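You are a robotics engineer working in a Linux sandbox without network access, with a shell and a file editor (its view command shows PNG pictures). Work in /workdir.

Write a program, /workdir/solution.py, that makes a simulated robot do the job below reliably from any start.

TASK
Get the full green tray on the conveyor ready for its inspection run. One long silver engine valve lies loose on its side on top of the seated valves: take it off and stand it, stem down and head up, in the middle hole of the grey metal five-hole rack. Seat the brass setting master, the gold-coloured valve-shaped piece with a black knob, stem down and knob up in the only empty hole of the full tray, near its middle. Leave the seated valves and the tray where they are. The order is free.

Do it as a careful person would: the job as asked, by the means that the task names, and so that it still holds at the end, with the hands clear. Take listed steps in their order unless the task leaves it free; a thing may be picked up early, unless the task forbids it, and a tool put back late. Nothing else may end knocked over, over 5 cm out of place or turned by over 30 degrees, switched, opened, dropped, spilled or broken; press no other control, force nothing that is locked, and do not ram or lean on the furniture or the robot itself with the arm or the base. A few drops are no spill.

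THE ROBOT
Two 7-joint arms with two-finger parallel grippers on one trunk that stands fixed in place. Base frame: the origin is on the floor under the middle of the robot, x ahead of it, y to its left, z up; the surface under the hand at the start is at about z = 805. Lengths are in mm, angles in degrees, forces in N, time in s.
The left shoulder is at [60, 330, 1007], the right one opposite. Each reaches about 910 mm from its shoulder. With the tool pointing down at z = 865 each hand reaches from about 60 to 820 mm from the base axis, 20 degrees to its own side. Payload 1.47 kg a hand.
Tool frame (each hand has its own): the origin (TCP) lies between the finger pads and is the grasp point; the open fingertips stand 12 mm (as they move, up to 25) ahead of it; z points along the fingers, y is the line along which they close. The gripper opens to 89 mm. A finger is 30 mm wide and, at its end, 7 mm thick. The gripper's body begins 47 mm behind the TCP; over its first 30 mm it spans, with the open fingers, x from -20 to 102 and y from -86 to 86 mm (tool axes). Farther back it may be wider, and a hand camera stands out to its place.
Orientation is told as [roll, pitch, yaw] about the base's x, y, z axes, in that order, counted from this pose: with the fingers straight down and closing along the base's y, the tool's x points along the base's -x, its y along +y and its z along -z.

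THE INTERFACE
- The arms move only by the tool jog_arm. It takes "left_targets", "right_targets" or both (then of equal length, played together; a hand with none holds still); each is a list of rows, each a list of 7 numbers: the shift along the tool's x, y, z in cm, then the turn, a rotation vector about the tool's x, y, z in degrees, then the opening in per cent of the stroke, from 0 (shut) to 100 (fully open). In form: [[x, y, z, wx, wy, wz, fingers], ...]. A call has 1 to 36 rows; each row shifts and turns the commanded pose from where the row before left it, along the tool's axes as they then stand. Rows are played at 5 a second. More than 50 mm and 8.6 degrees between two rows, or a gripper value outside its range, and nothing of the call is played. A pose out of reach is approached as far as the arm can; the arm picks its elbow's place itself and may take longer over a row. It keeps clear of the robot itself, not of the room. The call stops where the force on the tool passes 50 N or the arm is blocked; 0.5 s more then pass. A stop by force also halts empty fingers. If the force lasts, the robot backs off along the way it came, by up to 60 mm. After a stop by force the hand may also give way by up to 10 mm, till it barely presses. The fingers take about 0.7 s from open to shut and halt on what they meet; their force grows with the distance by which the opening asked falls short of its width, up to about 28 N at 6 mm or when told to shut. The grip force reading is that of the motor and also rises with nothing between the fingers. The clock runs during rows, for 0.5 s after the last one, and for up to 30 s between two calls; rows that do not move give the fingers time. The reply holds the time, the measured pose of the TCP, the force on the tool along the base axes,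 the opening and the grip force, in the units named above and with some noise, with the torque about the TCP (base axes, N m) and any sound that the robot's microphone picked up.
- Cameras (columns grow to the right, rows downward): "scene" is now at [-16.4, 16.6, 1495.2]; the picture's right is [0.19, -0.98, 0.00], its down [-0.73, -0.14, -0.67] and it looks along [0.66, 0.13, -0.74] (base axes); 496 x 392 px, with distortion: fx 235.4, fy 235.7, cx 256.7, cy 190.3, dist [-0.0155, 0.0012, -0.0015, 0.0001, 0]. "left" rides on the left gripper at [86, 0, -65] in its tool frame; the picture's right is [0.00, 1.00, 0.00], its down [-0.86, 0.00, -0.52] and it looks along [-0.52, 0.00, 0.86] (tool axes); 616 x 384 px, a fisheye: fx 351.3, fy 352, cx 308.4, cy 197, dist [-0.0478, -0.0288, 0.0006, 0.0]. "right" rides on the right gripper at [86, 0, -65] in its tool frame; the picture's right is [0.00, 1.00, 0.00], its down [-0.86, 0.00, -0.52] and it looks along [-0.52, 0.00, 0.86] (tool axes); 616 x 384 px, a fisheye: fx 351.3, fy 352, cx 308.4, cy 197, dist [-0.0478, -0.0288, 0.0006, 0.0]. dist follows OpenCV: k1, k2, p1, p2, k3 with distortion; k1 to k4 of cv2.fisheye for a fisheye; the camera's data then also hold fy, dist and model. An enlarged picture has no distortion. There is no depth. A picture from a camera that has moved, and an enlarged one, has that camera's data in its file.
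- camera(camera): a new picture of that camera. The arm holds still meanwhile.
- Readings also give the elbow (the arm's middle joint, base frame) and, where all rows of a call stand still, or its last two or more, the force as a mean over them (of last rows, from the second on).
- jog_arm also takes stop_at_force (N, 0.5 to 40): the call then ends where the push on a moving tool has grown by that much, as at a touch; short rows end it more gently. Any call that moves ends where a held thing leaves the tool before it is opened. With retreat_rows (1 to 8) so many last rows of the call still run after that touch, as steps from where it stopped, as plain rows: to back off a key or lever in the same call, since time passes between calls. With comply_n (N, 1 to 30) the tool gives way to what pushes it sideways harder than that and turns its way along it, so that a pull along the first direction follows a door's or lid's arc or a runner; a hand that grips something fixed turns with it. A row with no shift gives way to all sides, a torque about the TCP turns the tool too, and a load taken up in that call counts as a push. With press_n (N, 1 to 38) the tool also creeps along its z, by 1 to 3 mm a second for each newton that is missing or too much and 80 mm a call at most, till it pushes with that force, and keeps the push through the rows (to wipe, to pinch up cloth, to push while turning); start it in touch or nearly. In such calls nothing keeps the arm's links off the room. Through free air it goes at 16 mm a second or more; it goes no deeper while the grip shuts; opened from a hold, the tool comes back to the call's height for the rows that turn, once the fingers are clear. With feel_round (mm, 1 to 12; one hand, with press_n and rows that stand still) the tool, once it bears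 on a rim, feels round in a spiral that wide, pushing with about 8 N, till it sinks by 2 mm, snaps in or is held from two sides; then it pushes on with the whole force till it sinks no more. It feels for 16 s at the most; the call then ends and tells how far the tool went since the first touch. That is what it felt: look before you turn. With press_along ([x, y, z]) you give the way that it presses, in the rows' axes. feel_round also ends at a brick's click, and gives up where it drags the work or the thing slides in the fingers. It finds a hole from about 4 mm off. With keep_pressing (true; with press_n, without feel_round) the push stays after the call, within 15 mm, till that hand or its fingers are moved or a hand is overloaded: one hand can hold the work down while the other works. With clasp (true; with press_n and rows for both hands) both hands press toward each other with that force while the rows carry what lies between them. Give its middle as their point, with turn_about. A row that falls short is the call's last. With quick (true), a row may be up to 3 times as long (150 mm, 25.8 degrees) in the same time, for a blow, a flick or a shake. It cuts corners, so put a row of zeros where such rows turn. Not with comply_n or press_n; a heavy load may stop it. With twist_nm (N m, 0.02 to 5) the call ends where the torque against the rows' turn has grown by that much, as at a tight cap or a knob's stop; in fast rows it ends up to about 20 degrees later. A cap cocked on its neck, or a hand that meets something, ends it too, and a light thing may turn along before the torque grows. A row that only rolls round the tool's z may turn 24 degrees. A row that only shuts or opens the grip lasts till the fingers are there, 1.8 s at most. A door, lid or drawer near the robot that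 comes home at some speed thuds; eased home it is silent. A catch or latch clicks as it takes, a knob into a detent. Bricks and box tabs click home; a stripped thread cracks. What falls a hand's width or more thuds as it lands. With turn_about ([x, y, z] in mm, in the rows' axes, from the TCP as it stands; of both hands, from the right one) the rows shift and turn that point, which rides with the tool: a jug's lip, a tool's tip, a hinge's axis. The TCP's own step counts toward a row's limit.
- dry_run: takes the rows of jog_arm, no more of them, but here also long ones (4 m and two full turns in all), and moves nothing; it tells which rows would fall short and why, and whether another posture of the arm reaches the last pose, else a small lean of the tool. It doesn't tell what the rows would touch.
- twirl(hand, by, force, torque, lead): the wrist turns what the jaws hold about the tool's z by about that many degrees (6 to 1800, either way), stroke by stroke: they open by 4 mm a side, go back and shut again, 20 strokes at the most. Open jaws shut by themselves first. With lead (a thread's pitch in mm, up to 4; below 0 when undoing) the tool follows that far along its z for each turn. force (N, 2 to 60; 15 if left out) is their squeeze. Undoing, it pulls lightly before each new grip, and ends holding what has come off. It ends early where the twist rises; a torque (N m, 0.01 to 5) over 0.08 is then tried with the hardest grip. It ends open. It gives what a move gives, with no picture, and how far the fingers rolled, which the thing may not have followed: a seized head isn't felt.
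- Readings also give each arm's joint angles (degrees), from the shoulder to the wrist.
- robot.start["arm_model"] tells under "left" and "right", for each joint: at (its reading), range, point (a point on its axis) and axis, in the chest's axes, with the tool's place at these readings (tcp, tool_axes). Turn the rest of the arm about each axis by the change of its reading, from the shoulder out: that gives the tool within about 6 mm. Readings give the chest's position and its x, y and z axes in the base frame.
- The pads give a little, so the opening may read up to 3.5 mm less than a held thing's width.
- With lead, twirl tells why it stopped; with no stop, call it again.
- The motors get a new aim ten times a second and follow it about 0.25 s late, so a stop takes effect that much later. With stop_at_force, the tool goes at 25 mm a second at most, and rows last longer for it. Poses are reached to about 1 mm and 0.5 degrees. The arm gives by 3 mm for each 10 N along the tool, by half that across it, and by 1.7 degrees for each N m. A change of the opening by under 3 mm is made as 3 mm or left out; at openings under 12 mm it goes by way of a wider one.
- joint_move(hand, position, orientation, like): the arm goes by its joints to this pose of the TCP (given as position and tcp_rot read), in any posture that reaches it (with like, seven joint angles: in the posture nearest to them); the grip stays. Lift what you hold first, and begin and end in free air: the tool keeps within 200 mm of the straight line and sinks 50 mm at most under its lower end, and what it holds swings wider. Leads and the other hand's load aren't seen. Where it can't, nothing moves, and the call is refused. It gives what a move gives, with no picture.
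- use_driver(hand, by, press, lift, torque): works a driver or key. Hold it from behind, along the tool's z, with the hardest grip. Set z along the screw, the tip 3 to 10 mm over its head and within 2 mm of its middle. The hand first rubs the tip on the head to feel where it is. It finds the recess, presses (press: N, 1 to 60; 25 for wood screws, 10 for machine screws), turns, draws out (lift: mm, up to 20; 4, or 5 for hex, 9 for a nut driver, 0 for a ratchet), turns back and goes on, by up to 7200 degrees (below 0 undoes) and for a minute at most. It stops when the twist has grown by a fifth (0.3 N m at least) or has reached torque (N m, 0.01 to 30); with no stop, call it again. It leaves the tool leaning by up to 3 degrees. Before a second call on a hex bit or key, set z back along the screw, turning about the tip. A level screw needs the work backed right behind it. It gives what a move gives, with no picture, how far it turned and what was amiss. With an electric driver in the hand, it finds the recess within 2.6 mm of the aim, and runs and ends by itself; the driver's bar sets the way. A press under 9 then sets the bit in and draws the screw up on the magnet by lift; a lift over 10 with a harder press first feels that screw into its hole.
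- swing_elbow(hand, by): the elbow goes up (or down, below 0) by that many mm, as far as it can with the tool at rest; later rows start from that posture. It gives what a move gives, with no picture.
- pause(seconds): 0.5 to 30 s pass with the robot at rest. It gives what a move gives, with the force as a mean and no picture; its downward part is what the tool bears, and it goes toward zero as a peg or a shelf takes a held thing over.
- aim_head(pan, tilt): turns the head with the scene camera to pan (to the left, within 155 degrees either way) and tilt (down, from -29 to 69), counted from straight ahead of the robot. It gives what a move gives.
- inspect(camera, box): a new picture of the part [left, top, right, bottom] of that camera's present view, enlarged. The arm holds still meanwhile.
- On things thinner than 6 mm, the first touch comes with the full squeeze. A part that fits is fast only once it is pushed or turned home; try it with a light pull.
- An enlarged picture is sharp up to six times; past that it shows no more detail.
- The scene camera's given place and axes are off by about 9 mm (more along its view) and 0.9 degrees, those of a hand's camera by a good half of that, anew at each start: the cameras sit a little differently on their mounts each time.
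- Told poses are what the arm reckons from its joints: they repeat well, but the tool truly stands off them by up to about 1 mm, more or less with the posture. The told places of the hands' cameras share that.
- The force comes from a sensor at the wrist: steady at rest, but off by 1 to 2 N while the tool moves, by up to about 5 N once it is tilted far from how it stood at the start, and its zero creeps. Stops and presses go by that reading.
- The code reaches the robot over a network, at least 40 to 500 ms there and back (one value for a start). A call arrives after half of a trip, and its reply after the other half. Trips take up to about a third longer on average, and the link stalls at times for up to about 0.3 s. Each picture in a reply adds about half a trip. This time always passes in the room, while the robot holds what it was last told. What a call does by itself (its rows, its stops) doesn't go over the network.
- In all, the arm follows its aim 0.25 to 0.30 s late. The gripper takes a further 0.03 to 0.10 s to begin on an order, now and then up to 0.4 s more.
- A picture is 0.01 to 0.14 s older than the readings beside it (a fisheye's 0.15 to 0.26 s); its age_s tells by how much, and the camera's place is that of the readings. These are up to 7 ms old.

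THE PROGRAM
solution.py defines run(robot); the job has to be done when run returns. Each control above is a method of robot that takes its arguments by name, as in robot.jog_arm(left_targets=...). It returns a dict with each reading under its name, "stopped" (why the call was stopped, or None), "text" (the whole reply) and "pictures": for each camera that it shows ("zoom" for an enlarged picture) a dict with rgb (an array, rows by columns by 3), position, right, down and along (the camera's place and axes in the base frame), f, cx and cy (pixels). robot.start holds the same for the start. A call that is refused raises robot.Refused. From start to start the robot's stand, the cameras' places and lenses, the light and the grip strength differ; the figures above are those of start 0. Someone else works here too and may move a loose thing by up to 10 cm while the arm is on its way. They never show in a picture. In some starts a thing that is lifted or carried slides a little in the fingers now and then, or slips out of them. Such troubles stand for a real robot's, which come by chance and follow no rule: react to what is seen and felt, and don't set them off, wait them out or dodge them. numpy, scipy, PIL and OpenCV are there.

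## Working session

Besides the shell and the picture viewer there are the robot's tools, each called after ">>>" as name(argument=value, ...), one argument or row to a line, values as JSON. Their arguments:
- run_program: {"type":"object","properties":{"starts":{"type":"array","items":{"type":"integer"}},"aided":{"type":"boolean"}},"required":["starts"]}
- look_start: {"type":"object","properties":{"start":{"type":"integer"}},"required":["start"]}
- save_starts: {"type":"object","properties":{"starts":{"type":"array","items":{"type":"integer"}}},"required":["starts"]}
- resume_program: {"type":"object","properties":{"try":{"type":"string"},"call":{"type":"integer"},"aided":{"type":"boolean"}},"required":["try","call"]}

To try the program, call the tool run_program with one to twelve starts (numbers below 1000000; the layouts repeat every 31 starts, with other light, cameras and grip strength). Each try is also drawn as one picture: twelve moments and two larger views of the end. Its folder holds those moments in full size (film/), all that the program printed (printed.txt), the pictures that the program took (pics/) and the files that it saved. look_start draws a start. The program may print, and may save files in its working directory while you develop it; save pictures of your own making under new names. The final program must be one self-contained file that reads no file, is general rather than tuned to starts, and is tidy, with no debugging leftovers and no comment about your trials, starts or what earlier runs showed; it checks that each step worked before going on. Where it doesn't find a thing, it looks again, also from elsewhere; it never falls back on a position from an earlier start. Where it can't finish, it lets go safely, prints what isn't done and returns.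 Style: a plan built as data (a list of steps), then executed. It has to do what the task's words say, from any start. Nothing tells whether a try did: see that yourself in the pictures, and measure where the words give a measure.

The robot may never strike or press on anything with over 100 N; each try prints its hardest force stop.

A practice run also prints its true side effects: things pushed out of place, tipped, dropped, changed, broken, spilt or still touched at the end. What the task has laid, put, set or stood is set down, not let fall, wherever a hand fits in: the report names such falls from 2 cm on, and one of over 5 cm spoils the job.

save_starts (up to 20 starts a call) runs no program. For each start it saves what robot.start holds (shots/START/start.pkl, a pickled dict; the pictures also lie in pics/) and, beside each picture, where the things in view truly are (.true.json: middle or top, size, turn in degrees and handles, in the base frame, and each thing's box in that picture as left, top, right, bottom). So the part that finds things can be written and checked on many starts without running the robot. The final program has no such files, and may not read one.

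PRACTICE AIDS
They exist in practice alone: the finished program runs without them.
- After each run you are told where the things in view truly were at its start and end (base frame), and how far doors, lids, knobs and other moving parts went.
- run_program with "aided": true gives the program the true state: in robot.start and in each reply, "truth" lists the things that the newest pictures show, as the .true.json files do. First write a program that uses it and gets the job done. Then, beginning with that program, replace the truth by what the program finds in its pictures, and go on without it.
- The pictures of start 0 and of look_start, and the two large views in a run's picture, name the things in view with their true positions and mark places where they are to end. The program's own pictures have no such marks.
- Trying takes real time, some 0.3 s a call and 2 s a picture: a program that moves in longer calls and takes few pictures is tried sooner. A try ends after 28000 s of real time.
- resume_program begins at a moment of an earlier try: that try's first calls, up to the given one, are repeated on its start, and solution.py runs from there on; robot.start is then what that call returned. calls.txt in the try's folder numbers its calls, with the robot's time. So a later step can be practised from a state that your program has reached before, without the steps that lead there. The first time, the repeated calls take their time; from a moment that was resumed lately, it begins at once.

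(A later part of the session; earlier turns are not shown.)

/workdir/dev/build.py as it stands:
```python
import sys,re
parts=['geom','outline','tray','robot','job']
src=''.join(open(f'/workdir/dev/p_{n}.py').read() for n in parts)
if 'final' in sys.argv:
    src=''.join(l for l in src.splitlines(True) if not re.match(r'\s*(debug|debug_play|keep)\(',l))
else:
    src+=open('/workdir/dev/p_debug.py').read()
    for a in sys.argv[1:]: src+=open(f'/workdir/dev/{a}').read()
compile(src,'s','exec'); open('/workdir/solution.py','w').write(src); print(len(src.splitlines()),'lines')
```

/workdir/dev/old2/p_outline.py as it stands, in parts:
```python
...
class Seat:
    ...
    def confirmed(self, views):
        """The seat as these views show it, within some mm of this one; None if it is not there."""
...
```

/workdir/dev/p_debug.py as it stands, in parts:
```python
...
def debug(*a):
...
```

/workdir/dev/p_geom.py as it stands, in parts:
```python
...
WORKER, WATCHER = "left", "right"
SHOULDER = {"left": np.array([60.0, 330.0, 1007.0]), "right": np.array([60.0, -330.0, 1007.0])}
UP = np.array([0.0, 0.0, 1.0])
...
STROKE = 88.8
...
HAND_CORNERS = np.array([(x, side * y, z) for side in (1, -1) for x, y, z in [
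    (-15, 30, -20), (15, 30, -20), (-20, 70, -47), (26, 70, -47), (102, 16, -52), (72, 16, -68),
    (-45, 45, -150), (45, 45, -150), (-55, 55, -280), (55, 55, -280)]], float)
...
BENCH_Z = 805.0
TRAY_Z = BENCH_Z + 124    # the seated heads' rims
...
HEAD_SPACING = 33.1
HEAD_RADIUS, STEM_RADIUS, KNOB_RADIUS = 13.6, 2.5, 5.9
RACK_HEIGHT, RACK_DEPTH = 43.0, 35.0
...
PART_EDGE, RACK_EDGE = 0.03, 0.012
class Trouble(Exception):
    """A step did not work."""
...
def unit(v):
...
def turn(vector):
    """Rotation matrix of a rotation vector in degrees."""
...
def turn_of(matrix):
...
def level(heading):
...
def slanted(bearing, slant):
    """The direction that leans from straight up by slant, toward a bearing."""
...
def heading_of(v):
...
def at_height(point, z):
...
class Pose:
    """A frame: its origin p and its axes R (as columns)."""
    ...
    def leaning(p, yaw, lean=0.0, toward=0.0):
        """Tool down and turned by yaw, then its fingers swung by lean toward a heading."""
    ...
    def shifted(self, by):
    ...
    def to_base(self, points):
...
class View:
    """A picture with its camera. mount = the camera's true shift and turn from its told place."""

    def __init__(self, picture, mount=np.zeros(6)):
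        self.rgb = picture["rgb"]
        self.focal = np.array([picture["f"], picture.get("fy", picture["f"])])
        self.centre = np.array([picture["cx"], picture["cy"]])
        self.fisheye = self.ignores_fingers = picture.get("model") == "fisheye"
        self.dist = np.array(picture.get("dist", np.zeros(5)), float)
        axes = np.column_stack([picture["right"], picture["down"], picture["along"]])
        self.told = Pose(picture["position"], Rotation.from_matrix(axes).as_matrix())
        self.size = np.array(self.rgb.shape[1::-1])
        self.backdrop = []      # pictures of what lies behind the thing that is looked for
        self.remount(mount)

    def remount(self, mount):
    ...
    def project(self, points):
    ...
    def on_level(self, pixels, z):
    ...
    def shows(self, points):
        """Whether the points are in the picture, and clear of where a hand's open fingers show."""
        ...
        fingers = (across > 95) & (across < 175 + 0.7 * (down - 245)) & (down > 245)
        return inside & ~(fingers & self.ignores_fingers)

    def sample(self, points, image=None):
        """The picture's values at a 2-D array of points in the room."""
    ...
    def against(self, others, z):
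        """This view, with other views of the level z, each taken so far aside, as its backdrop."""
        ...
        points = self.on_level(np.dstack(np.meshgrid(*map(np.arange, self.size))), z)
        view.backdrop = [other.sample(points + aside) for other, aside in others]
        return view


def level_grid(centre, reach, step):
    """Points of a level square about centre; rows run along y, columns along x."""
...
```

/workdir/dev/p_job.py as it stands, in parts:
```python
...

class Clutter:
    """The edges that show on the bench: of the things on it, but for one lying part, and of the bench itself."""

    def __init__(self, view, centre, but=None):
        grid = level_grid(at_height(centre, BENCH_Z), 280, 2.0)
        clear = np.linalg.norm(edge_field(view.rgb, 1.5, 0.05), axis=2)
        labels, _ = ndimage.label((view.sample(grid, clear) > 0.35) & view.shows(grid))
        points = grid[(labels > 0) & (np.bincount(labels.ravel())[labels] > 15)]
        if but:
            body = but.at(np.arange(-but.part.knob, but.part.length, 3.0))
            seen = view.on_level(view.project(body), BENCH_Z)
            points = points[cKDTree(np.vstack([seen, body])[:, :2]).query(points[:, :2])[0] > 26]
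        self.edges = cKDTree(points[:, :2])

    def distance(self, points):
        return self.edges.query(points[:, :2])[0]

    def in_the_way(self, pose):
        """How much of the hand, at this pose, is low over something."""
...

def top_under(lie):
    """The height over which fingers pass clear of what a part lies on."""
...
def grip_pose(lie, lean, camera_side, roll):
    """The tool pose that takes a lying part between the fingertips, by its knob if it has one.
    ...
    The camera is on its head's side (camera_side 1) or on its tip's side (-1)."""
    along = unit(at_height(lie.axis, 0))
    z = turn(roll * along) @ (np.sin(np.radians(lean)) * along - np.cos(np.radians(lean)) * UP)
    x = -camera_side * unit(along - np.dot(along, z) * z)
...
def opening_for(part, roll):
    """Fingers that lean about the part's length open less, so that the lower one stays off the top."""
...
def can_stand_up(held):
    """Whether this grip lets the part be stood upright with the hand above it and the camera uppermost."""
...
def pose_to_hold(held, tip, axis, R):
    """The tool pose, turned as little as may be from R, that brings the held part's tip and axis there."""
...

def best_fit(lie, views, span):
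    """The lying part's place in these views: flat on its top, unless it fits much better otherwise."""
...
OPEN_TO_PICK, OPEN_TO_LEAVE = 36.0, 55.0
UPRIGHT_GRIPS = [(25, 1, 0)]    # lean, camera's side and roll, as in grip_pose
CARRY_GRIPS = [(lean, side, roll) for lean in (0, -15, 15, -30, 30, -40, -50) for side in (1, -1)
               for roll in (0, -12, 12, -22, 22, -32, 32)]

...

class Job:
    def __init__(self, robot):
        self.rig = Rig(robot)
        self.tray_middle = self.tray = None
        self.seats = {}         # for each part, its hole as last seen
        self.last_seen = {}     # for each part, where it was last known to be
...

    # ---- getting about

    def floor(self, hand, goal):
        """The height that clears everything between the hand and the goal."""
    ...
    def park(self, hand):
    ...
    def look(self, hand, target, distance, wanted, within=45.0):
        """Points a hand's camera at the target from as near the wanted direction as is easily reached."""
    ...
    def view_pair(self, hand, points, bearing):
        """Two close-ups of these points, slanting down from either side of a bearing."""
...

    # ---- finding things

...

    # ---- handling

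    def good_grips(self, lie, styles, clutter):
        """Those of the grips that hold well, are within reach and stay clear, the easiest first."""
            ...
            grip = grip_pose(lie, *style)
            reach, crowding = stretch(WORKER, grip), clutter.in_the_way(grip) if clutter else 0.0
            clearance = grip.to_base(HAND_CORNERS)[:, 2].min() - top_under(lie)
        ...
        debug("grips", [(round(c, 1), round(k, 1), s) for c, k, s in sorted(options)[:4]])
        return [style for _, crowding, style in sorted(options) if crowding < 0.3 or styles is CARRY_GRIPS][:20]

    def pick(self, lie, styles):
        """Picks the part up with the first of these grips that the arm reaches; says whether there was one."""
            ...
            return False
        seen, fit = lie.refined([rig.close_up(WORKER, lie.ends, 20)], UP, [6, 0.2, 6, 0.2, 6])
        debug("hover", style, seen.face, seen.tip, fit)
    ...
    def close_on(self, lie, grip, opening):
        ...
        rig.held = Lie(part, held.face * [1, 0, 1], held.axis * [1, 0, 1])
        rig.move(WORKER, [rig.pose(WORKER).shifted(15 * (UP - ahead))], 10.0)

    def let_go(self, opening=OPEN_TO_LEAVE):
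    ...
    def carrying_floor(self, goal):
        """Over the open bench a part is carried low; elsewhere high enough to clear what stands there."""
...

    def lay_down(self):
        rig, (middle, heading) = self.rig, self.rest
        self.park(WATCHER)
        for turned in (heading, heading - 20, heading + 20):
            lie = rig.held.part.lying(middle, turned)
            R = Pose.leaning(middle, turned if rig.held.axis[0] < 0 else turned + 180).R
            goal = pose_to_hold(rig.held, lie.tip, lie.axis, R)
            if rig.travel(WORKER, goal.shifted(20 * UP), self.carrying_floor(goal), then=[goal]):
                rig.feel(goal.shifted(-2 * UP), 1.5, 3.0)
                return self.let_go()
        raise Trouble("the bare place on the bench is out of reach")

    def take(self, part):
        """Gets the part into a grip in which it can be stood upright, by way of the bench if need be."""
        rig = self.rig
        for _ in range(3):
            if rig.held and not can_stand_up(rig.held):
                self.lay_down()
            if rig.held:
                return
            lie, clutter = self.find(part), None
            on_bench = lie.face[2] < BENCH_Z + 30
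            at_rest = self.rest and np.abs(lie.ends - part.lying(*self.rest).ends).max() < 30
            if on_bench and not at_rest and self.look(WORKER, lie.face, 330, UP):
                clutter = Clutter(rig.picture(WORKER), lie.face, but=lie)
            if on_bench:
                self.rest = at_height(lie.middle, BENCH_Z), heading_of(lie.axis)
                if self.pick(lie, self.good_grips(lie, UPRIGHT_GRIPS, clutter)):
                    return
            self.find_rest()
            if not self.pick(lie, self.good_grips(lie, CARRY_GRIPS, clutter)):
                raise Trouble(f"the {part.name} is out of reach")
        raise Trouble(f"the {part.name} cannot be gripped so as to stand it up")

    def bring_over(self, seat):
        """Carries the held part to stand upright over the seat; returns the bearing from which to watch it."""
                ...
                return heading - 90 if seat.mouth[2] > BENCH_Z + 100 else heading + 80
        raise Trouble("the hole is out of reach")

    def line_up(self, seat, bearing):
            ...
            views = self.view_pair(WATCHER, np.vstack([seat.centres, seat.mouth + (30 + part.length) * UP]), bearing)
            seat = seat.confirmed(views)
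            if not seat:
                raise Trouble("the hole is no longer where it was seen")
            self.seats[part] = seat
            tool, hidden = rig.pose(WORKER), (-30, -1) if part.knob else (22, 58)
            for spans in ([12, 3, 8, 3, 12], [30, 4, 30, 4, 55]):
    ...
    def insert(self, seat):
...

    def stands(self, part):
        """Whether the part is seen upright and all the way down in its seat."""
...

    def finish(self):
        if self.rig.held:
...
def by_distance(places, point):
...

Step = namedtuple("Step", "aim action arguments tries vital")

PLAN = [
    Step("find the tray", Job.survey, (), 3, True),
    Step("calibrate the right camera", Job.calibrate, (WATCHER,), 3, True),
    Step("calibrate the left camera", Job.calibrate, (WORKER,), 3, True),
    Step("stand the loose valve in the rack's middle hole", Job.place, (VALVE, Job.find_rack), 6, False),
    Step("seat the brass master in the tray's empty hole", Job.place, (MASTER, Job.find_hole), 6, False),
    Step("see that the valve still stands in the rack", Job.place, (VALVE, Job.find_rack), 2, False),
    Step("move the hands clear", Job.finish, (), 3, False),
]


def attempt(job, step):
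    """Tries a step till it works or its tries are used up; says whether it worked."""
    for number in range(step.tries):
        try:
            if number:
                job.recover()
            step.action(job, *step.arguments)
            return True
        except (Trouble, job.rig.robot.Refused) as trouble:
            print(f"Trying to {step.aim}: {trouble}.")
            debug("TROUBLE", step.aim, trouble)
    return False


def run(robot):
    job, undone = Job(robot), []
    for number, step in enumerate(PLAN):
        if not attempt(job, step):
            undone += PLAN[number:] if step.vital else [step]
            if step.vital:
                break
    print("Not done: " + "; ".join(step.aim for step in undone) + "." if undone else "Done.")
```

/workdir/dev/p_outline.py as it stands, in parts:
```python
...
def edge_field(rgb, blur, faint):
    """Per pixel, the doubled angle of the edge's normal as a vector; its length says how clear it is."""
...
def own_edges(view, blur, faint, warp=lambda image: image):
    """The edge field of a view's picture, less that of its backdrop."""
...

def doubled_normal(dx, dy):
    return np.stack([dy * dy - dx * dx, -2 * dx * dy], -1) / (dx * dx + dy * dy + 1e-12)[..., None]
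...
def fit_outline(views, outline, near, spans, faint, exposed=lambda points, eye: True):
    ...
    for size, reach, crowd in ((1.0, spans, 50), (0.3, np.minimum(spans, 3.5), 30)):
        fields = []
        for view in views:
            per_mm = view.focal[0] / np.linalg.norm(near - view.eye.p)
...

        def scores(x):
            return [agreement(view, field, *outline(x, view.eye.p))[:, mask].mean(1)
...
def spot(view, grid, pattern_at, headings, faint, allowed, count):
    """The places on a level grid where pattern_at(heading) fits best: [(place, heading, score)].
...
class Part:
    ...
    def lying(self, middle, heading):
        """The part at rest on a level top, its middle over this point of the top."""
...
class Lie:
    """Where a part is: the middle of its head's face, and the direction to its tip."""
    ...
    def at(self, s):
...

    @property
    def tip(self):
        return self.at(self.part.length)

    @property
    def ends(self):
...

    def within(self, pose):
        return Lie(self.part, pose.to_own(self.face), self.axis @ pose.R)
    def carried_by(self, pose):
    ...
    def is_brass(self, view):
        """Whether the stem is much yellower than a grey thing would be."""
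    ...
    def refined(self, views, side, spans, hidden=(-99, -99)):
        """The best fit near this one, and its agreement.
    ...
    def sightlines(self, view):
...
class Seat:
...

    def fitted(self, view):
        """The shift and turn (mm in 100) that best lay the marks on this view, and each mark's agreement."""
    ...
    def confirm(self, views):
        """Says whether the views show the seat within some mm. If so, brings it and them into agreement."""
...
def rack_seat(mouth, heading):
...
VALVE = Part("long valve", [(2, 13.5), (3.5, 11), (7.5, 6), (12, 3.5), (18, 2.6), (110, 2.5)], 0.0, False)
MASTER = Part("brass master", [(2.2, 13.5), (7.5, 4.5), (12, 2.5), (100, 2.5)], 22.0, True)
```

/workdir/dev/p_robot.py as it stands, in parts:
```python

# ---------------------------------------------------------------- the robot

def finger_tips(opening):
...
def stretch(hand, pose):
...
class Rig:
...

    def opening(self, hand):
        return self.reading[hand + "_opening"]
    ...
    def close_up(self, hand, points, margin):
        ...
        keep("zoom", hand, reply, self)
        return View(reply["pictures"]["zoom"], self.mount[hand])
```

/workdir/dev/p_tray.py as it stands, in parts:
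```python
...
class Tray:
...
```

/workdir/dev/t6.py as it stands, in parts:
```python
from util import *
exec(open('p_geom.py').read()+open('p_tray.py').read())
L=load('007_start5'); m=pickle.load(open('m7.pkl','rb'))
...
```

```bash
cd /workdir/dev; python3 - <<'E'
s=open('p_job.py').read()
def swap(a,b,new):
    global s
    i=s.index(a); j=s.index(b,i)
    s=s[:i]+new+s[j:]

swap("class Clutter:","    def distance(self",'''class Clutter:
    """The edges that show on a level: of the things on it, but for one lying part, and of the top itself."""

    def __init__(self, view, centre, but=None):
        self.z = centre[2]
        grid = level_grid(centre, 280, 2.0)
        clear = np.linalg.norm(edge_field(view.rgb, 1.5, 0.05), axis=2)
        labels, _ = ndimage.label((view.sample(grid, clear) > 0.35) & view.shows(grid))
        points = grid[(labels > 0) & (np.bincount(labels.ravel())[labels] > 15)]
        if but:
            body = but.at(np.arange(-but.part.knob, but.part.length, 3.0))
            seen = view.on_level(view.project(body), self.z)
            points = points[cKDTree(np.vstack([seen, body])[:, :2]).query(points[:, :2])[0] > 22]
        self.edges = cKDTree(points[:, :2])

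''')
swap("    def in_the_way(","def top_under",'''    def in_the_way(self, pose, opening):
        """How much of the hand, at this pose, is low over something."""
        corners = np.vstack([finger_tips(opening), HAND_CORNERS])
        points = pose.to_base(np.vstack([corners * [k, k, 1] for k in np.linspace(0.2, 1, 5)]))
        return np.clip(1 - (points[:, 2] - self.z) / 75, 0, 1) @ (self.distance(points) < 10)


''')
swap("    along = unit(at_height(lie.axis, 0))","    z = turn(roll",'''    along = unit(at_height(SHOULDER[WORKER] - lie.face if lie.is_steep else lie.axis, 0))
''')
swap("def best_fit(","# ------",'''def sightings(part, view, levels, tray=None):
    """The ways in which the part may lie in this view, near one of these levels, the likeliest first."""
    spots, fits = [], []
    for z in levels:
        grid = level_grid(view.on_level(view.size / 2, z + 4), 220, 1.0)
        spots += spot(view, grid, part.pattern, np.arange(0, 360, 3.0), PART_EDGE, tray.covers(grid, 25) if tray else 1, 3)
    for middle, heading, score in sorted(spots, key=lambda each: -each[2])[:5]:
        for flip in (0, 180) if score > 0.12 else ():
            lie = part.lying(middle - 4 * UP, heading + flip)
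            lie, fit = lie.refined([view], lie.sightlines(view), [30, 0.5, 12, 0.5, 12] if tray else [30, 20, 10, 35, 10])
            debug("spot", part.name, middle, heading + flip, score, lie.face, lie.tip, fit)
            if fit > 0.3 and view.shows(lie.face) and lie.is_brass(view) == part.brass:
                fits.append((fit, lie))
    return [lie for _, lie in sorted(fits, key=lambda pair: -pair[0])]


def best_fit(lie, views):
    """The part's place in these views: flat on the bench or the tray, unless it fits much better otherwise."""
    free, free_fit = lie.refined(views, lie.sightlines(views[0]), [10, 40, 4, 60, 4])
    top = BENCH_Z if lie.middle[2] < (BENCH_Z + TRAY_Z) / 2 else TRAY_Z
    face, tip = (views[0].on_level(views[0].project(end), top + radius)
                 for end, radius in ((lie.face, HEAD_RADIUS), (lie.tip, STEM_RADIUS)))
    flat = lie.part.lying(at_height((face + tip) / 2, top), heading_of(tip - face))
    flat, flat_fit = flat.refined(views, UP, [12, 0.5, 8, 0.5, 8])
    debug("best_fit", flat.face, flat.tip, flat_fit, "free", free.face, free.tip, free_fit)
    return (free, free_fit) if free_fit > flat_fit + 0.12 else (flat, flat_fit)


''')
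s=s.replace('''UPRIGHT_GRIPS = [(25, 1, 0)]    # lean, camera's side and roll, as in grip_pose
''','''UPRIGHT_GRIPS = [(25, 1, 0)]    # lean, camera's side and roll, as in grip_pose
STEEP_GRIPS = [(-58, 1, 0), (-45, 1, 0)]
''')
swap("        self.seats = {}","    # ---- getting about",'''        self.stations = []      # places on the bench, each with a tool pose and what its camera showed at first
        self.seats = {}         # for each part, its hole as last seen
        self.last_seen = {}     # for each part, where it was last known to be
        self.rest = None        # the middle of a bare place on the bench

''')
swap("    # ---- finding things","    # ---- handling",'''    def record_bench(self):
        """Pictures the bench and the controls, so that a part that falls among them will stand out."""
        front, middle = self.tray.low[0], self.tray.centre[1]
        self.stations = []
        for place in ([front - 95, middle - 150, BENCH_Z + 50], [front - 95, middle + 60, BENCH_Z + 50],
                      *([front - 310, y, BENCH_Z] for y in (-350, -150, 50, 250))):
            view = self.overview(np.array(place))
            if view:
                self.stations.append(Station(np.array(place), self.rig.pose(WORKER), view))

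    # ---- finding things

    def bench_places(self):
        return [np.array([self.tray.low[0] - back, y, BENCH_Z]) for back in (310, 210, 410)
                for y in (200, 30, -140, -310, 370, -480, 540)]

    def tray_places(self):
        return [self.tray.centre + [dx, dy, 0] for dx in (-70, 70) for dy in (-150, 0, 150)]

    def overview(self, place, pose=None):
        """A picture of all round the place, from this pose or as straight above as may be; or None."""
        rig = self.rig
        self.park(WATCHER)
        rig.set_fingers(STROKE)
        if pose:
            there = rig.travel(WORKER, pose, self.floor(WORKER, pose))
            if not there:
                self.park(WORKER)
                there = rig.travel(WORKER, pose, self.floor(WORKER, pose))
        else:
            there = self.look(WORKER, place, 330 if place[2] > BENCH_Z + 100 else 380, UP)
        return rig.close_up(WORKER, [place], 200) if there else None

    def find_rack(self, known):
        tool = self.rig.pose(WORKER)
        if known and np.linalg.norm((tool.p - known.mouth)[:2]) < 120:
            self.rig.move(WORKER, [tool.shifted([20, 170, 15])])
        elif not self.rig.held:
            self.park(WORKER)
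        places = by_distance(self.bench_places(), SHOULDER[WATCHER] + [300, 0, 0])
        for place in [known.mouth, *places] if known else places:
            place = at_height(place, BENCH_Z + RACK_HEIGHT)
            if not self.look(WATCHER, place, 330, slanted(0, 20)):
                continue
            for mouth, heading, score in spot(self.rig.picture(WATCHER), level_grid(place, 220, 1.5), rack_pattern,
                                              np.arange(0, 180, 2.0), RACK_EDGE, 1, 2):
                debug("rack spot", mouth, heading, score)
                if score > 0.35 and self.look(WATCHER, mouth, 300, slanted(0, 20)):
                    seat = rack_seat(mouth, heading)
                    if seat.confirm([self.rig.close_up(WATCHER, seat.centres, 25)]):
                        return seat
        raise Trouble("the rack is not in sight")

    def find_hole(self, known):
        if self.rig.held:
            self.lay_down()
        for place in [self.tray.centre, *self.tray_places()]:
            view = self.overview(place)
            seat = view and self.tray.empty_hole(view)
            if seat:
                debug("hole", seat.mouth)
                return seat
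        if known:
            return known
        raise Trouble("the tray's empty hole is not in sight")

    def search(self, part):
        """Goes from place to place; yields each view with a way in which the part may lie in it."""
        tray, bench = ([Station(place, None, None) for place in places]
                       for places in (self.tray_places(), self.bench_places()))
        stations = self.stations[::-1] + tray if part.brass else tray + self.stations
        if part in self.last_seen:
            last = self.last_seen[part]
            stations.sort(key=lambda station: np.linalg.norm((station.place - last)[:2]))
            if self.tray.covers(last, 0):
                stations.insert(0, Station(at_height(last, TRAY_Z), None, None))
        for place, pose, before in stations + bench:
            view = self.overview(place, pose)
            if not view:
                continue
            if place[2] == TRAY_Z:
                repeats = view.against([(view, step) for step in self.tray.neighbours], TRAY_Z)
                lies = sightings(part, repeats, [TRAY_Z], self.tray)[:2]
            else:
                lies = []
                if before:
                    lies += sightings(part, view.against([(before, 0)], place[2]), np.linspace(BENCH_Z, TRAY_Z, 4))[:2]
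                if part.brass or not before:
                    lies += sightings(part, view, [BENCH_Z])[:1]
            yield from ((view, lie) for lie in lies)

    def find(self, part):
        """Where the loose part lies."""
        for view, lie in self.search(part):
            views, over, along = [view], unit(view.eye.p - lie.middle), unit(at_height(lie.axis, 0))
            for way in (turn(28 * along) @ over, turn(-28 * along) @ over):
                if self.look(WORKER, lie.middle, 230, unit(way - 0.25 * along)):
                    views.append(self.rig.close_up(WORKER, lie.ends, 40))
            lie, fit = best_fit(lie, views)
            debug("found", part.name, lie.face, lie.tip, fit)
            if fit > 0.25 and len(views) > 1:
                self.last_seen[part] = lie.middle
                return lie
        raise Trouble(f"the {part.name} is not in sight")

    def find_rest(self):
        """Finds a bare place on the bench where a part can lie, head to the right, and be gripped anew."""
        room = np.outer(np.arange(-130, 61, 5.0), level(90))
        for place in by_distance(self.bench_places()[:5], [0, 0, 0]):
            if not self.look(WORKER, place, 350, UP):
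                continue
            view = self.rig.picture(WORKER)
            clutter = Clutter(view, place)
            middles = [p for p in level_grid(place, 80, 10.0).reshape(-1, 3)
                       if all(view.shows(p + room + [side, 0, 0]).all() for side in (-50, 0, 50))]
            scores = [min(clutter.distance(p + room).min(), 60) - np.abs(p - place) @ [0.2, 0.1, 0] for p in middles]
            debug("rest", len(middles), scores and max(scores), scores and middles[int(np.argmax(scores))])
            if middles and max(scores) > 38:
                self.rest = middles[int(np.argmax(scores))]
                return
        raise Trouble("the bench has no bare place")

''')
s=s.replace("clutter.in_the_way(grip) if clutter else 0.0","clutter.in_the_way(grip, opening_for(lie.part, style[2])) if clutter else 0.0")
s=s.replace("            reach, crowding = stretch(WORKER, grip), clutter","            reach = stretch(WORKER, grip)\n            crowding = clutter")
s=s.replace("if crowding < 0.3 or styles is CARRY_GRIPS]","if crowding < 0.3 or styles is not UPRIGHT_GRIPS]")
swap("    def pick(self","        seen, fit = lie.refined([rig.close_up",'''    def hover(self, lie, styles):
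        """Goes to just short of the first of these grips that the arm reaches, and returns it; or None."""
        for style in styles:
            grip = grip_pose(lie, *style)
            if self.rig.travel(WORKER, grip.shifted(-70 * grip.R[:, 2]), self.floor(WORKER, grip), then=[grip]):
                return style
        return None

    def pick(self, lie, styles):
        """Picks the part up with one of these grips; says whether the arm reached any."""
        rig, part = self.rig, lie.part
        style = self.hover(lie, styles)
        if styles and not lie.is_steep and (not style or rig.wrist_is_flipped(WORKER)):
            self.park(WORKER)
            style = self.hover(lie, styles)
        if not style:
            return False
''')
s=s.replace('''        rig.move(WORKER, [rig.pose(WORKER).shifted(15 * (UP - ahead))], 10.0)
''','''        rig.move(WORKER, [rig.pose(WORKER).shifted(-60 * lie.axis if lie.is_steep else 15 * (UP - ahead))], 10.0)
''')
swap("    def lay_down(self","    def bring_over(",'''    def lay_down(self):
        rig = self.rig
        self.park(WATCHER)
        for heading in (90, 70, 110, 45, 135):
            lie = rig.held.part.lying(self.rest, heading)
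            R = Pose.leaning(self.rest, heading if rig.held.axis[0] < 0 else heading + 180).R
            goal = pose_to_hold(rig.held, lie.tip, lie.axis, R)
            if rig.travel(WORKER, goal.shifted(20 * UP), self.carrying_floor(goal), then=[goal]):
                rig.feel(goal.shifted(-2 * UP), 1.5, 3.0)
                return self.let_go()
        raise Trouble("the bare place on the bench is out of reach")

    def take(self, part, lie=None):
        """Gets the part into a grip in which it can be stood upright, by way of the bench if need be."""
        rig = self.rig
        for _ in range(4):
            if rig.held and can_stand_up(rig.held):
                return
            if rig.held:
                lie = self.lay_down()
            lie, clutter = lie or self.find(part), None
            if self.rest is None:
                self.find_rest()
            at_rest = np.abs(lie.ends - part.lying(self.rest, 90).ends).max() < 30
            if not at_rest and lie.face[2] < TRAY_Z - 5 and self.look(WORKER, lie.face, 330, UP):
                clutter = Clutter(rig.picture(WORKER), at_height(lie.face, top_under(lie)), but=lie)
            if lie.is_steep and self.pick(lie, self.good_grips(lie, STEEP_GRIPS, None)):
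                continue
            if self.pick(lie, self.good_grips(lie, UPRIGHT_GRIPS, clutter)):
                continue
            if not self.pick(lie, self.good_grips(lie, CARRY_GRIPS, clutter)):
                raise Trouble(f"the {part.name} is out of reach")
        raise Trouble(f"the {part.name} cannot be gripped so as to stand it up")

''')
s=s.replace('''        raise Trouble("the hole is out of reach")
''','''        self.lay_down()
        raise Trouble("the hole is out of reach with this grip")
''')
s=s.replace('''            seat = seat.confirmed(views)
            if not seat:
                raise Trouble("the hole is no longer where it was seen")
            self.seats[part] = seat
''','''            if not seat.confirm(views):
                raise Trouble("the hole is no longer where it was seen")
''')
swap("    def stands(self","    def finish(",'''    def seen_standing(self, part):
        """The part, if it is seen upright and all the way down in its seat or in one like it; or None."""
        self.park(WATCHER)
        self.rig.set_fingers(STROKE)
        seat = self.seats[part]
        proud = part.length - seat.depth
        points = np.vstack([seat.centres, seat.mouth + (proud + part.knob) * UP])
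        views = self.view_pair(WORKER, points, heading_of(SHOULDER[WORKER] - seat.mouth))
        if not seat.confirm(views):
            raise Trouble("the hole is no longer where it was seen")
        for mouth in [seat.mouth] if part.brass else by_distance(seat.centres, seat.mouth):
            lie, fit = Lie(part, mouth + proud * UP, -UP).refined(
                views, level(0), [8, 2 + proud / 7, 2 + proud / 7, 3, 3], (proud + 2, 200))
            debug("stands", part.name, lie.face, lie.tip, fit)
            if fit > 0.28 and abs(lie.face[2] - mouth[2] - proud) < 6:
                return lie
        return None

    def place(self, part, find_seat):
        """Gets the part to stand in its seat, from whatever state it is in."""
        rig, seat, lie = self.rig, self.seats.get(part), None
        if rig.held and rig.held.part is not part:
            self.lay_down()
        if not seat or seat.in_doubt:
            seat = self.seats[part] = find_seat(self, seat)
        if not rig.held and part in self.last_seen and np.linalg.norm((self.last_seen[part] - seat.mouth)[:2]) < 150:
            lie = self.seen_standing(part)
        if not seat.holds(lie):
            self.take(part, lie)
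            self.insert(seat)
            if not seat.holds(self.seen_standing(part)):
                raise Trouble(f"the {part.name} is not seen standing in its hole")

    def recover(self):
        """After a trouble: notes where a part fell, and takes an empty hand back from whatever it is near."""
        rig = self.rig
        if rig.lost:
            self.last_seen[rig.lost.part], rig.lost = rig.lost.middle, None
        if not rig.held and rig.fingers[WORKER] < OPEN_TO_LEAVE:
            self.let_go(max(rig.fingers[WORKER], 10.0))

''')
swap("Step = namedtuple","def run(",'''Step = namedtuple("Step", "aim action arguments tries vital")

STAND_VALVE = Step("stand the loose valve in the rack's middle hole", Job.place, (VALVE, Job.find_rack), 6, False)
SEAT_MASTER = Step("seat the brass master in the tray's empty hole", Job.place, (MASTER, Job.find_hole), 6, False)
PLAN = [
    Step("find the tray", Job.survey, (), 3, True),
    Step("calibrate the right camera", Job.calibrate, (WATCHER,), 3, True),
    Step("calibrate the left camera", Job.calibrate, (WORKER,), 3, True),
    Step("look the bench over", Job.record_bench, (), 3, True),
    STAND_VALVE,
    SEAT_MASTER,
    STAND_VALVE._replace(tries=3),      # only a look, if it still stands
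    Step("move the hands clear", Job.finish, (), 3, False),
]


def attempt(job, step):
    """Tries a step till it works or its tries are used up; says whether it worked."""
    used = 0
    while used < step.tries:
        try:
            job.recover()
            step.action(job, *step.arguments)
            return True
        except (Trouble, job.rig.robot.Refused) as trouble:
            print(f"Trying to {step.aim}: {trouble}.")
            debug("TROUBLE", step.aim, trouble)
            used += 0.25 if isinstance(trouble, Slip) else 1
    return False


''')
s=s[:s.index("def run(")]+'''def run(robot):
    job, done = Job(robot), {step.aim: False for step in PLAN}
    for step in PLAN:
        done[step.aim] = attempt(job, step)
        if step.vital and not done[step.aim]:
            break
    undone = [aim for aim in done if not done[aim]]
    print("Not done: " + "; ".join(undone) + "." if undone else "Done.")
'''
s=s.replace('''

class Job:''','''
Station = namedtuple("Station", "place pose before")


class Job:''')
open('p_job.py','w').write(s)

s=open('p_outline.py').read()
s=s.replace('''    def within(self, pose):''','''    @property
    def is_steep(self):
        return self.axis[2] < -0.8

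    def within(self, pose):''')
s=s.replace('''    def fitted(self, view):''','''    def holds(self, lie):
        return bool(lie) and np.linalg.norm((lie.tip - self.mouth)[:2]) < 10

    def fitted(self, view):''')
open('p_outline.py','w').write(s)
s=open('p_robot.py').read()
s=s.replace('''    def opening(self, hand):''','''    def wrist_is_flipped(self, hand):
        return self.joints(hand)[5] < 0

    def opening(self, hand):''')
open('p_robot.py','w').write(s)
E
python3 build.py; cat > t16.py <<'E'
from util import *
lib(globals())
import time
class T:
    def covers(s,p,m): return np.all((p>np.array([679,-26,0])-m)[...,:2]&(p<np.array([960,420,0])+m)[...,:2],-1)
NB=np.array([HEAD_SPACING*(i*level(45)+j*level(135)) for i in(-1,0,1) for j in(-1,0,1) if i or j])
L=load('012_start6'); l=L[13]; v=View(l['pic'],l['mount']); t=time.time()
r=sightings(VALVE,v.against([(v,s) for s in NB],TRAY_Z),[TRAY_Z],T()); print(time.time()-t)
print(best_fit(r[0],[v]+[View(l['pic'],l['mount']) for l in L[14:16]])[1])
l=L[18]; v=View(l['pic'],l['mount']); t=time.time()
r=sightings(VALVE,v,np.linspace(BENCH_Z,TRAY_Z,4)); print(time.time()-t)
print(best_fit(r[0],[v]+[View(l['pic'],l['mount']) for l in L[19:21]])[1])
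E
python3 t16.py | grep -v colour | cut -c1-170
```

```text
1387 lines
spot long valve [772.82  44.54 933.  ] 180.0 0.58 [826.87  44.41 942.16] [717.32  44.09 932.18] 0.66
spot long valve [772.82  44.54 933.  ] 360.0 0.58 [716.28  42.97 942.06] [825.78  42.8  931.6 ] 0.56
spot long valve [714.82 242.54 933.  ] 306.0 0.4 [682.5  287.03 942.9 ] [746.81 198.51 931.65] 0.0
spot long valve [714.82 242.54 933.  ] 486.0 0.4 [748.91 192.51 942.32] [684.91 281.44 932.49] 0.54
spot long valve [663.82 225.54 933.  ] 138.0 0.32 [705.49 178.88 941.34] [630.54 258.98 933.19] 0.43
spot long valve [663.82 225.54 933.  ] 318.0 0.32 [626.29 262.27 942.38] [703.21 184.52 930.67] 0.49
24.48642063140869
best_fit [825.03  43.96 943.29] [715.57  44.24 932.44] 0.58 free [824.84  44.06 943.11] [715.29  44.2  933.21] 0.55
0.5779147876101144
spot long valve [300.09  58.18 809.  ] 90.0 0.52 [300.46   3.92 812.76] [300.22 110.98 787.53] 0.73
spot long valve [300.09  58.18 809.  ] 270.0 0.52 [299.85 128.31 804.95] [300.75  20.78 781.8 ] 0.51
spot long valve [300.34  64.32 850.33] 90.0 0.44 [300.16   7.96 839.67] [300.02 115.45 816.32] 0.62
spot long valve [300.34  64.32 850.33] 270.0 0.44 [300.2  116.75 837.16] [308.11   8.44 819.68] 0.43
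spot long valve [300.09  76.18 809.  ] 270.0 0.4 [299.83 128.31 805.08] [300.74  20.77 781.94] 0.51
spot long valve [300.09  76.18 809.  ] 450.0 0.4 [300.36   4.27 814.4 ] [300.1  113.99 806.61] 0.73
spot long valve [233.84 115.58 933.  ] 270.0 0.4 [236.46 163.66 945.75] [233.92  53.78 941.16] 0.4
spot long valve [233.84 115.58 933.  ] 450.0 0.4 [244.35  52.7  963.42] [233.12 155.19 925.08] 0.37
spot long valve [232.34 136.32 850.33] 264.0 0.39 [231.74 193.55 862.6 ] [230.77  83.57 861.27] 0.38
spot long valve [232.34 136.32 850.33] 444.0 0.39 [234.78  79.5  877.28] [229.73 187.1  855.02] 0.35
19.649776220321655
best_fit [299.4    4.75 818.44] [299.94 114.25 807.97] 0.34 free [299.39   4.7  818.32] [300.12 114.29 808.82] 0.34
0.33673376487429224
```

```bash
cd /workdir/dev; python3 - <<'E'
s=open('p_geom.py').read()
s=s.replace('''        self.fisheye = self.ignores_fingers = picture.get("model") == "fisheye"
''','''        self.fisheye = self.ignores_fingers = picture.get("model") == "fisheye"
        self.whole = whole
''')
s=s.replace('''its told place."""

    def __init__(self, picture, mount=np.zeros(6)):''','''its told place.

    whole = the view of which it is an enlarged part."""

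    def __init__(self, picture, mount=np.zeros(6), whole=None):''')
s=s.replace('''        return inside & ~(fingers & self.ignores_fingers)
''','''        return inside & (self.whole.shows(points) if self.whole else ~(fingers & self.ignores_fingers))
''')
s=s.replace('''        self.backdrop = []      # pictures of what lies behind the thing that is looked for
''','''        self.backdrop = []      # pictures of what lies behind the thing that is looked for
        self.fields = {}        # edge fields, kept once they are worked out
''')
s=s.replace('''        view.backdrop = [other.sample(points + aside) for other, aside in others]
''','''        view.backdrop, view.fields = [other.sample(points + aside) for other, aside in others], {}
''')
open('p_geom.py','w').write(s)
s=open('p_outline.py').read()
old=s[s.index("        fields = []\n"):s.index("        def scores(x)")]
new='''        fields = [soft_edges(view, size * view.focal[0] / np.linalg.norm(near - view.eye.p), faint) for view in views]

'''
s=s.replace(old,new)
s=s.replace('''def doubled_normal(dx''','''def soft_edges(view, pixels, faint):
    """A view's own edges, spread over about so many pixels."""
    pixels = 1.15 ** round(np.log(pixels) / np.log(1.15))
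    if (pixels, faint) not in view.fields:
        field = own_edges(view, max(0.9, 0.4 * pixels), faint)
        view.fields[pixels, faint] = cv2.GaussianBlur(field, (0, 0), 0.6 * pixels)
    return view.fields[pixels, faint]


def doubled_normal(dx''')
open('p_outline.py','w').write(s)
s=open('p_robot.py').read()
s=s.replace('return View(reply["pictures"]["zoom"], self.mount[hand])','return View(reply["pictures"]["zoom"], self.mount[hand], wide)')
open('p_robot.py','w').write(s)
s=open('p_job.py').read()
s=s.replace('''            if self.rest is None:
                self.find_rest()
''','')
s=s.replace('''    STAND_VALVE,
''','''    Step("find a bare place on the bench", Job.find_rest, (), 3, True),
    STAND_VALVE,
''')
s=s.replace('''    for middle, heading, score in sorted(spots, key=lambda each: -each[2])[:5]:
        for flip in (0, 180) if score > 0.12 else ():''','''    spots = sorted(spots, key=lambda each: -each[2])[:4]
    for middle, heading, score in spots:
        for flip in (0, 180) if score > max(0.12, 0.65 * spots[0][2]) else ():''')
open('p_job.py','w').write(s)
E
cat > x_drop.py <<'E'

_play = Rig.play
DROPS = {}
def play_with_drops(self, hand, poses, step, angle=6.0, **options):
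    if not DROPS:
        rng = DROPS["rng"] = np.random.default_rng(int(self.robot.start["pictures"]["scene"]["rgb"].astype(int).sum()))
        DROPS.update({VALVE: N_CROSS, MASTER: N_CROSS, "rack": N_RACK})
    if hand == WORKER and self.held and not options and len(poses) > 3:
        rng, part = DROPS["rng"], self.held.part
        fine = []
        for a, b in zip([self.pose(hand), *poses], poses):
            shift, twist = b.p - a.p, turn_of(a.R.T @ b.R)
            count = int(max(np.linalg.norm(shift) / step, np.linalg.norm(twist) / angle) - 1e-6) + 1
            fine += [Pose(a.p + shift * k / count, a.R @ turn(twist * k / count)) for k in range(1, count + 1)]
        mids = np.array([self.held.carried_by(p).middle for p in fine])
        k = None
        front = JOB[0].tray.low[0]
        if DROPS[part] and mids[:, 0].max() > front - 30 and mids[:, 0].min() < front - 150:
            DROPS[part] -= 1
            k = int(np.abs(mids[:, 0] - (front - rng.uniform(10, 160))).argmin())
        elif part is VALVE and DROPS["rack"] and mids[-1, 1] < -200:
            DROPS["rack"] -= 1
            k = int(np.abs(np.linalg.norm((mids - mids[-1])[:, :2], axis=1) - rng.uniform(10, 130)).argmin())
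        if k is not None:
            k = max(1, min(k, 31))
            rows = self.rows(hand, fine[:k + 2])["left_targets"]
            for r in rows[k:]: r[6] = 30.0
            self.robot.jog_arm(left_targets=rows)
            debug("FORCED DROP", part.name, mids[k], self.held.carried_by(fine[k]).axis)
            print("forced drop", part.name[0], mids[k].round())
            self.take_in(self.robot.jog_arm(left_targets=[[0, 0, 0, 0, 0, 0, 0]] * 5))
    return _play(self, hand, poses, step, angle, **options)
Rig.play = play_with_drops
JOB = []
_init = Job.__init__
def init(self, robot):
    _init(self, robot); JOB.append(self)
Job.__init__ = init
N_CROSS, N_RACK = 1, 1
E
python3 build.py x_drop.py; python3 t16.py | grep -v "colour\|^spot" | cut -c1-170
```

```text
1435 lines
8.006185531616211
best_fit [825.03  43.95 943.31] [715.57  44.26 932.44] 0.58 free [824.84  44.05 943.13] [715.29  44.2  933.24] 0.55
0.5777562635547009
12.711639404296875
best_fit [299.55   4.8  818.3 ] [299.26 114.23 807.15] 0.44 free [299.4    4.7  818.32] [300.12 114.29 808.83] 0.34
0.4360341112889901
```

>>> run_program(
  starts=[0,5,6],
  aided=true,
)

```text
start 0: the program ran to its end; ended at 113 s after 66 calls; force stops 1, the hardest at 55 N; side effects: none; picture: runs/017_start0/film.png
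truly, at the start (base frame, mm): long engine valve middle [770.0, 45.0, 938.0], turned 180.0 degrees; third rack hole top [315.0, -275.0, 813.0], turned 0.0 degrees; brass setting master middle [360.0, 220.0, 814.0], turned 0.0 degrees; gauge power button middle [455.0, -177.0, 857.0], slid to -0.0 (shut 0.0, open 4.0); gauge set button middle [455.0, -223.0, 857.0], slid to -0.0 (shut 0.0, open 4.0); leak tester flap middle [573.0, -360.0, 1016.0], turned to 100.0 degrees (shut 0.0, open 100.0); valve sample rack middle [315.0, -275.0, 826.0], turned 0.0 degrees; conveyor emergency stop middle [572.0, -50.0, 893.0], slid to 0.0 (shut 0.0, open 8.0); leak test button middle [445.0, -390.0, 851.0], slid to -0.0 (shut 0.0, open 4.0); power switch middle [578.0, 10.0, 872.0], turned to 90.0 degrees (shut 0.0, open 90.0); outfeed out button middle [578.0, 160.0, 865.0], slid to -0.0 (shut 0.0, open 4.0); outfeed in button middle [578.0, 205.0, 865.0], slid to -0.0 (shut 0.0, open 4.0); belt stop button middle [578.0, 115.0, 865.0], slid to -0.0 (shut 0.0, open 4.0); tray clamp switch middle [578.0, 65.0, 872.0], turned to 0.0 degrees (shut 0.0, open 90.0); infeed out button middle [578.0, 250.0, 865.0], slid to -0.0 (shut 0.0, open 4.0); infeed in button middle [578.0, 295.0, 865.0], slid to -0.0 (shut 0.0, open 4.0)
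truly, at the end (base frame, mm): long engine valve middle [770.0, 45.0, 938.0], turned 180.0 degrees; third rack hole top [315.0, -275.0, 813.0], turned 0.0 degrees; brass setting master middle [360.0, 220.0, 814.0], turned 0.0 degrees; leak tester flap middle [573.0, -360.0, 1016.0], turned to 100.0 degrees (shut 0.0, open 100.0); conveyor emergency stop middle [572.0, -50.0, 893.0], slid to 0.0 (shut 0.0, open 8.0); engine valve middle [679.0, 44.0, 882.0], turned 0.0 degrees; engine valve middle [679.0, 91.0, 882.0], turned 0.0 degrees; tray clamp switch middle [578.0, 65.0, 872.0], turned to 0.0 degrees (shut 0.0, open 90.0); engine valve middle [679.0, -3.0, 882.0], turned 0.0 degrees; power switch middle [578.0, 10.0, 872.0], turned to 90.0 degrees (shut 0.0, open 90.0); engine valve middle [702.0, 68.0, 882.0], turned 0.0 degrees; engine valve middle [702.0, 21.0, 882.0], turned 0.0 degrees; engine valve middle [679.0, 138.0, 882.0], turned 0.0 degrees; belt stop button middle [578.0, 115.0, 865.0], slid to -0.0 (shut 0.0, open 4.0); engine valve middle [702.0, 115.0, 882.0], turned 0.0 degrees; engine valve middle [702.0, -26.0, 882.0], turned 0.0 degrees
truly, parts that move: gauge power button slides from 0 (shut) to 4 (open) mm: -0 at the start, -0 to -0 on the way, -0 at the end; gauge set button slides from 0 (shut) to 4 (open) mm: -0 at the start, -0 to -0 on the way, -0 at the end; leak tester flap turns from 0 (shut) to 100 (open) degrees: 100 at the start, 100 to 100 on the way, 100 at the end; conveyor emergency stop slides from 0 (shut) to 8 (open) mm: 0 at the start, 0 to 0 on the way, 0 at the end; leak test button slides from 0 (shut) to 4 (open) mm: -0 at the start, -0 to -0 on the way, -0 at the end; power switch turns from 0 (shut) to 90 (open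) degrees: 90 at the start, 90 to 90 on the way, 90 at the end; outfeed out button slides from 0 (shut) to 4 (open) mm: -0 at the start, -0 to -0 on the way, -0 at the end; outfeed in button slides from 0 (shut) to 4 (open) mm: -0 at the start, -0 to -0 on the way, -0 at the end
Trying to look the bench over: the left arm did not get there: it fell short.
Trying to look the bench over: the right arm did not get there: stopped in row 4 (right hand): the force on the tool passed its limit at 55 N (the readings are from after the stop) (hand on the other arm); the commanded pose is now the measured one.
Trying to look the bench over: the left arm did not get there: it fell short.
Not done: look the bench over; find a bare place on the bench; stand the loose valve in the rack's middle hole; seat the brass master in the tray's empty hole; move the hands clear.

start 5: the program ran to its end; ended at 122 s after 72 calls; force stops 0; side effects: none; picture: runs/017_start5/film.png
truly, at the start (base frame, mm): long engine valve middle [720.0, -5.0, 938.0], turned 180.0 degrees; third rack hole top [265.0, -325.0, 813.0], turned 0.0 degrees; brass setting master middle [310.0, 170.0, 814.0], turned 0.0 degrees; gauge power button middle [405.0, -227.0, 857.0], slid to -0.0 (shut 0.0, open 4.0); gauge set button middle [405.0, -273.0, 857.0], slid to -0.0 (shut 0.0, open 4.0); conveyor emergency stop middle [522.0, -100.0, 893.0], slid to 0.0 (shut 0.0, open 8.0); leak tester flap middle [523.0, -410.0, 1016.0], turned to 100.0 degrees (shut 0.0, open 100.0); power switch middle [528.0, -40.0, 872.0], turned to 90.0 degrees (shut 0.0, open 90.0); valve sample rack middle [265.0, -325.0, 826.0], turned 0.0 degrees; outfeed out button middle [528.0, 110.0,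 865.0], slid to -0.0 (shut 0.0, open 4.0); belt stop button middle [528.0, 65.0, 865.0], slid to -0.0 (shut 0.0, open 4.0); outfeed in button middle [528.0, 155.0, 865.0], slid to -0.0 (shut 0.0, open 4.0); tray clamp switch middle [528.0, 15.0, 872.0], turned to 0.0 degrees (shut 0.0, open 90.0); infeed out button middle [528.0, 200.0, 865.0], slid to -0.0 (shut 0.0, open 4.0); engine valve middle [629.0, 88.0, 882.0], turned 0.0 degrees; engine valve middle [629.0, 135.0, 882.0], turned 0.0 degrees
truly, at the end (base frame, mm): long engine valve middle [720.0, -5.0, 938.0], turned 180.0 degrees; third rack hole top [265.0, -325.0, 813.0], turned 0.0 degrees; brass setting master middle [310.0, 170.0, 814.0], turned 0.0 degrees; leak tester flap middle [523.0, -410.0, 1016.0], turned to 100.0 degrees (shut 0.0, open 100.0); gauge set button middle [405.0, -273.0, 857.0], slid to -0.0 (shut 0.0, open 4.0); gauge power button middle [405.0, -227.0, 857.0], slid to -0.0 (shut 0.0, open 4.0); valve sample rack middle [265.0, -325.0, 826.0], turned 0.0 degrees; leak test button middle [395.0, -440.0, 851.0], slid to -0.0 (shut 0.0, open 4.0); magnetic lifter middle [363.0, -504.0, 814.0], turned 80.0 degrees; conveyor emergency stop middle [522.0, -100.0, 893.0], slid to 0.0 (shut 0.0, open 8.0); air lever middle [500.0, -590.0, 871.0], turned to 90.0 degrees (shut 0.0, open 90.0); reject bin middle [280.0, -600.0, 835.0], turned 2.0 degrees; power switch middle [528.0, -40.0, 872.0], turned to 90.0 degrees (shut 0.0, open 90.0); tray clamp switch middle [528.0, 15.0, 872.0], turned to 0.0 degrees (shut 0.0, open 90.0); engine valve middle [629.0, -53.0, 882.0], turned 0.0 degrees; engine valve middle [652.0, -76.0, 882.0], turned 0.0 degrees
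truly, parts that move: gauge power button slides from 0 (shut) to 4 (open) mm: -0 at the start, -0 to -0 on the way, -0 at the end; gauge set button slides from 0 (shut) to 4 (open) mm: -0 at the start, -0 to -0 on the way, -0 at the end; conveyor emergency stop slides from 0 (shut) to 8 (open) mm: 0 at the start, 0 to 0 on the way, 0 at the end; leak tester flap turns from 0 (shut) to 100 (open) degrees: 100 at the start, 100 to 100 on the way, 100 at the end; power switch turns from 0 (shut) to 90 (open) degrees: 90 at the start, 90 to 90 on the way, 90 at the end; outfeed out button slides from 0 (shut) to 4 (open) mm: -0 at the start, -0 to -0 on the way, -0 at the end; belt stop button slides from 0 (shut) to 4 (open) mm: -0 at the start, -0 to -0 on the way, -0 at the end; outfeed in button slides from 0 (shut) to 4 (open) mm: -0 at the start, -0 to -0 on the way, -0 at the end
Trying to look the bench over: the left arm did not get there: it fell short.
Trying to look the bench over: the left arm did not get there: it fell short.
Trying to look the bench over: the left arm did not get there: it fell short.
Not done: look the bench over; find a bare place on the bench; stand the loose valve in the rack's middle hole; seat the brass master in the tray's empty hole; move the hands clear.

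start 6: the program ran to its end; ended at 108 s after 66 calls; force stops 1, the hardest at 58 N; side effects: none; picture: runs/017_start6/film.png
truly, at the start (base frame, mm): long engine valve middle [770.0, 45.0, 938.0], turned 180.0 degrees; third rack hole top [315.0, -275.0, 813.0], turned 0.0 degrees; brass setting master middle [360.0, 220.0, 814.0], turned 0.0 degrees; gauge power button middle [455.0, -177.0, 857.0], slid to -0.0 (shut 0.0, open 4.0); gauge set button middle [455.0, -223.0, 857.0], slid to -0.0 (shut 0.0, open 4.0); conveyor emergency stop middle [572.0, -50.0, 893.0], slid to 0.0 (shut 0.0, open 8.0); leak tester flap middle [573.0, -360.0, 1016.0], turned to 100.0 degrees (shut 0.0, open 100.0); belt stop button middle [578.0, 115.0, 865.0], slid to -0.0 (shut 0.0, open 4.0); tray clamp switch middle [578.0, 65.0, 872.0], turned to 0.0 degrees (shut 0.0, open 90.0); outfeed out button middle [578.0, 160.0, 865.0], slid to -0.0 (shut 0.0, open 4.0); power switch middle [578.0, 10.0, 872.0], turned to 90.0 degrees (shut 0.0, open 90.0); outfeed in button middle [578.0, 205.0, 865.0], slid to -0.0 (shut 0.0, open 4.0); valve sample rack middle [315.0, -275.0, 826.0], turned 0.0 degrees; infeed out button middle [578.0, 250.0, 865.0], slid to -0.0 (shut 0.0, open 4.0); infeed in button middle [578.0, 295.0, 865.0], slid to -0.0 (shut 0.0, open 4.0); engine valve middle [679.0, 138.0, 882.0], turned 0.0 degrees
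truly, at the end (base frame, mm): long engine valve middle [770.0, 45.0, 938.0], turned 180.0 degrees; third rack hole top [315.0, -275.0, 813.0], turned 0.0 degrees; brass setting master middle [360.0, 220.0, 814.0], turned 0.0 degrees; leak tester flap middle [573.0, -360.0, 1016.0], turned to 100.0 degrees (shut 0.0, open 100.0); conveyor emergency stop middle [572.0, -50.0, 893.0], slid to 0.0 (shut 0.0, open 8.0); engine valve middle [679.0, 44.0, 882.0], turned 0.0 degrees; engine valve middle [679.0, -3.0, 882.0], turned 0.0 degrees; engine valve middle [679.0, 91.0, 882.0], turned 0.0 degrees; tray clamp switch middle [578.0, 65.0, 872.0], turned to 0.0 degrees (shut 0.0, open 90.0); power switch middle [578.0, 10.0, 872.0], turned to 90.0 degrees (shut 0.0, open 90.0); engine valve middle [702.0, 21.0, 882.0], turned 0.0 degrees; engine valve middle [702.0, 68.0, 882.0], turned 0.0 degrees; engine valve middle [679.0, 138.0, 882.0], turned 0.0 degrees; engine valve middle [702.0, -26.0, 882.0], turned 0.0 degrees; belt stop button middle [578.0, 115.0, 865.0], slid to -0.0 (shut 0.0, open 4.0); engine valve middle [702.0, 115.0, 882.0], turned 0.0 degrees
truly, parts that move: gauge power button slides from 0 (shut) to 4 (open) mm: -0 at the start, -0 to -0 on the way, -0 at the end; gauge set button slides from 0 (shut) to 4 (open) mm: -0 at the start, -0 to -0 on the way, -0 at the end; conveyor emergency stop slides from 0 (shut) to 8 (open) mm: 0 at the start, 0 to 0 on the way, 0 at the end; leak tester flap turns from 0 (shut) to 100 (open) degrees: 100 at the start, 100 to 100 on the way, 100 at the end; belt stop button slides from 0 (shut) to 4 (open) mm: -0 at the start, -0 to -0 on the way, -0 at the end; tray clamp switch turns from 0 (shut) to 90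 (open) degrees: 0 at the start, 0 to 0 on the way, 0 at the end; outfeed out button slides from 0 (shut) to 4 (open) mm: -0 at the start, -0 to -0 on the way, -0 at the end; power switch turns from 0 (shut) to 90 (open) degrees: 90 at the start, 90 to 90 on the way, 90 at the end
Trying to look the bench over: the left arm did not get there: it fell short.
Trying to look the bench over: the right arm did not get there: stopped in row 4 (left hand): the force on the tool passed its limit at 58 N (the readings are from after the stop) (hand on the other arm); the commanded pose is now the measured one.
Trying to look the bench over: the left arm did not get there: it fell short.
Not done: look the bench over; find a bare place on the bench; stand the loose valve in the rack's middle hole; seat the brass master in the tray's empty hole; move the hands clear.
```

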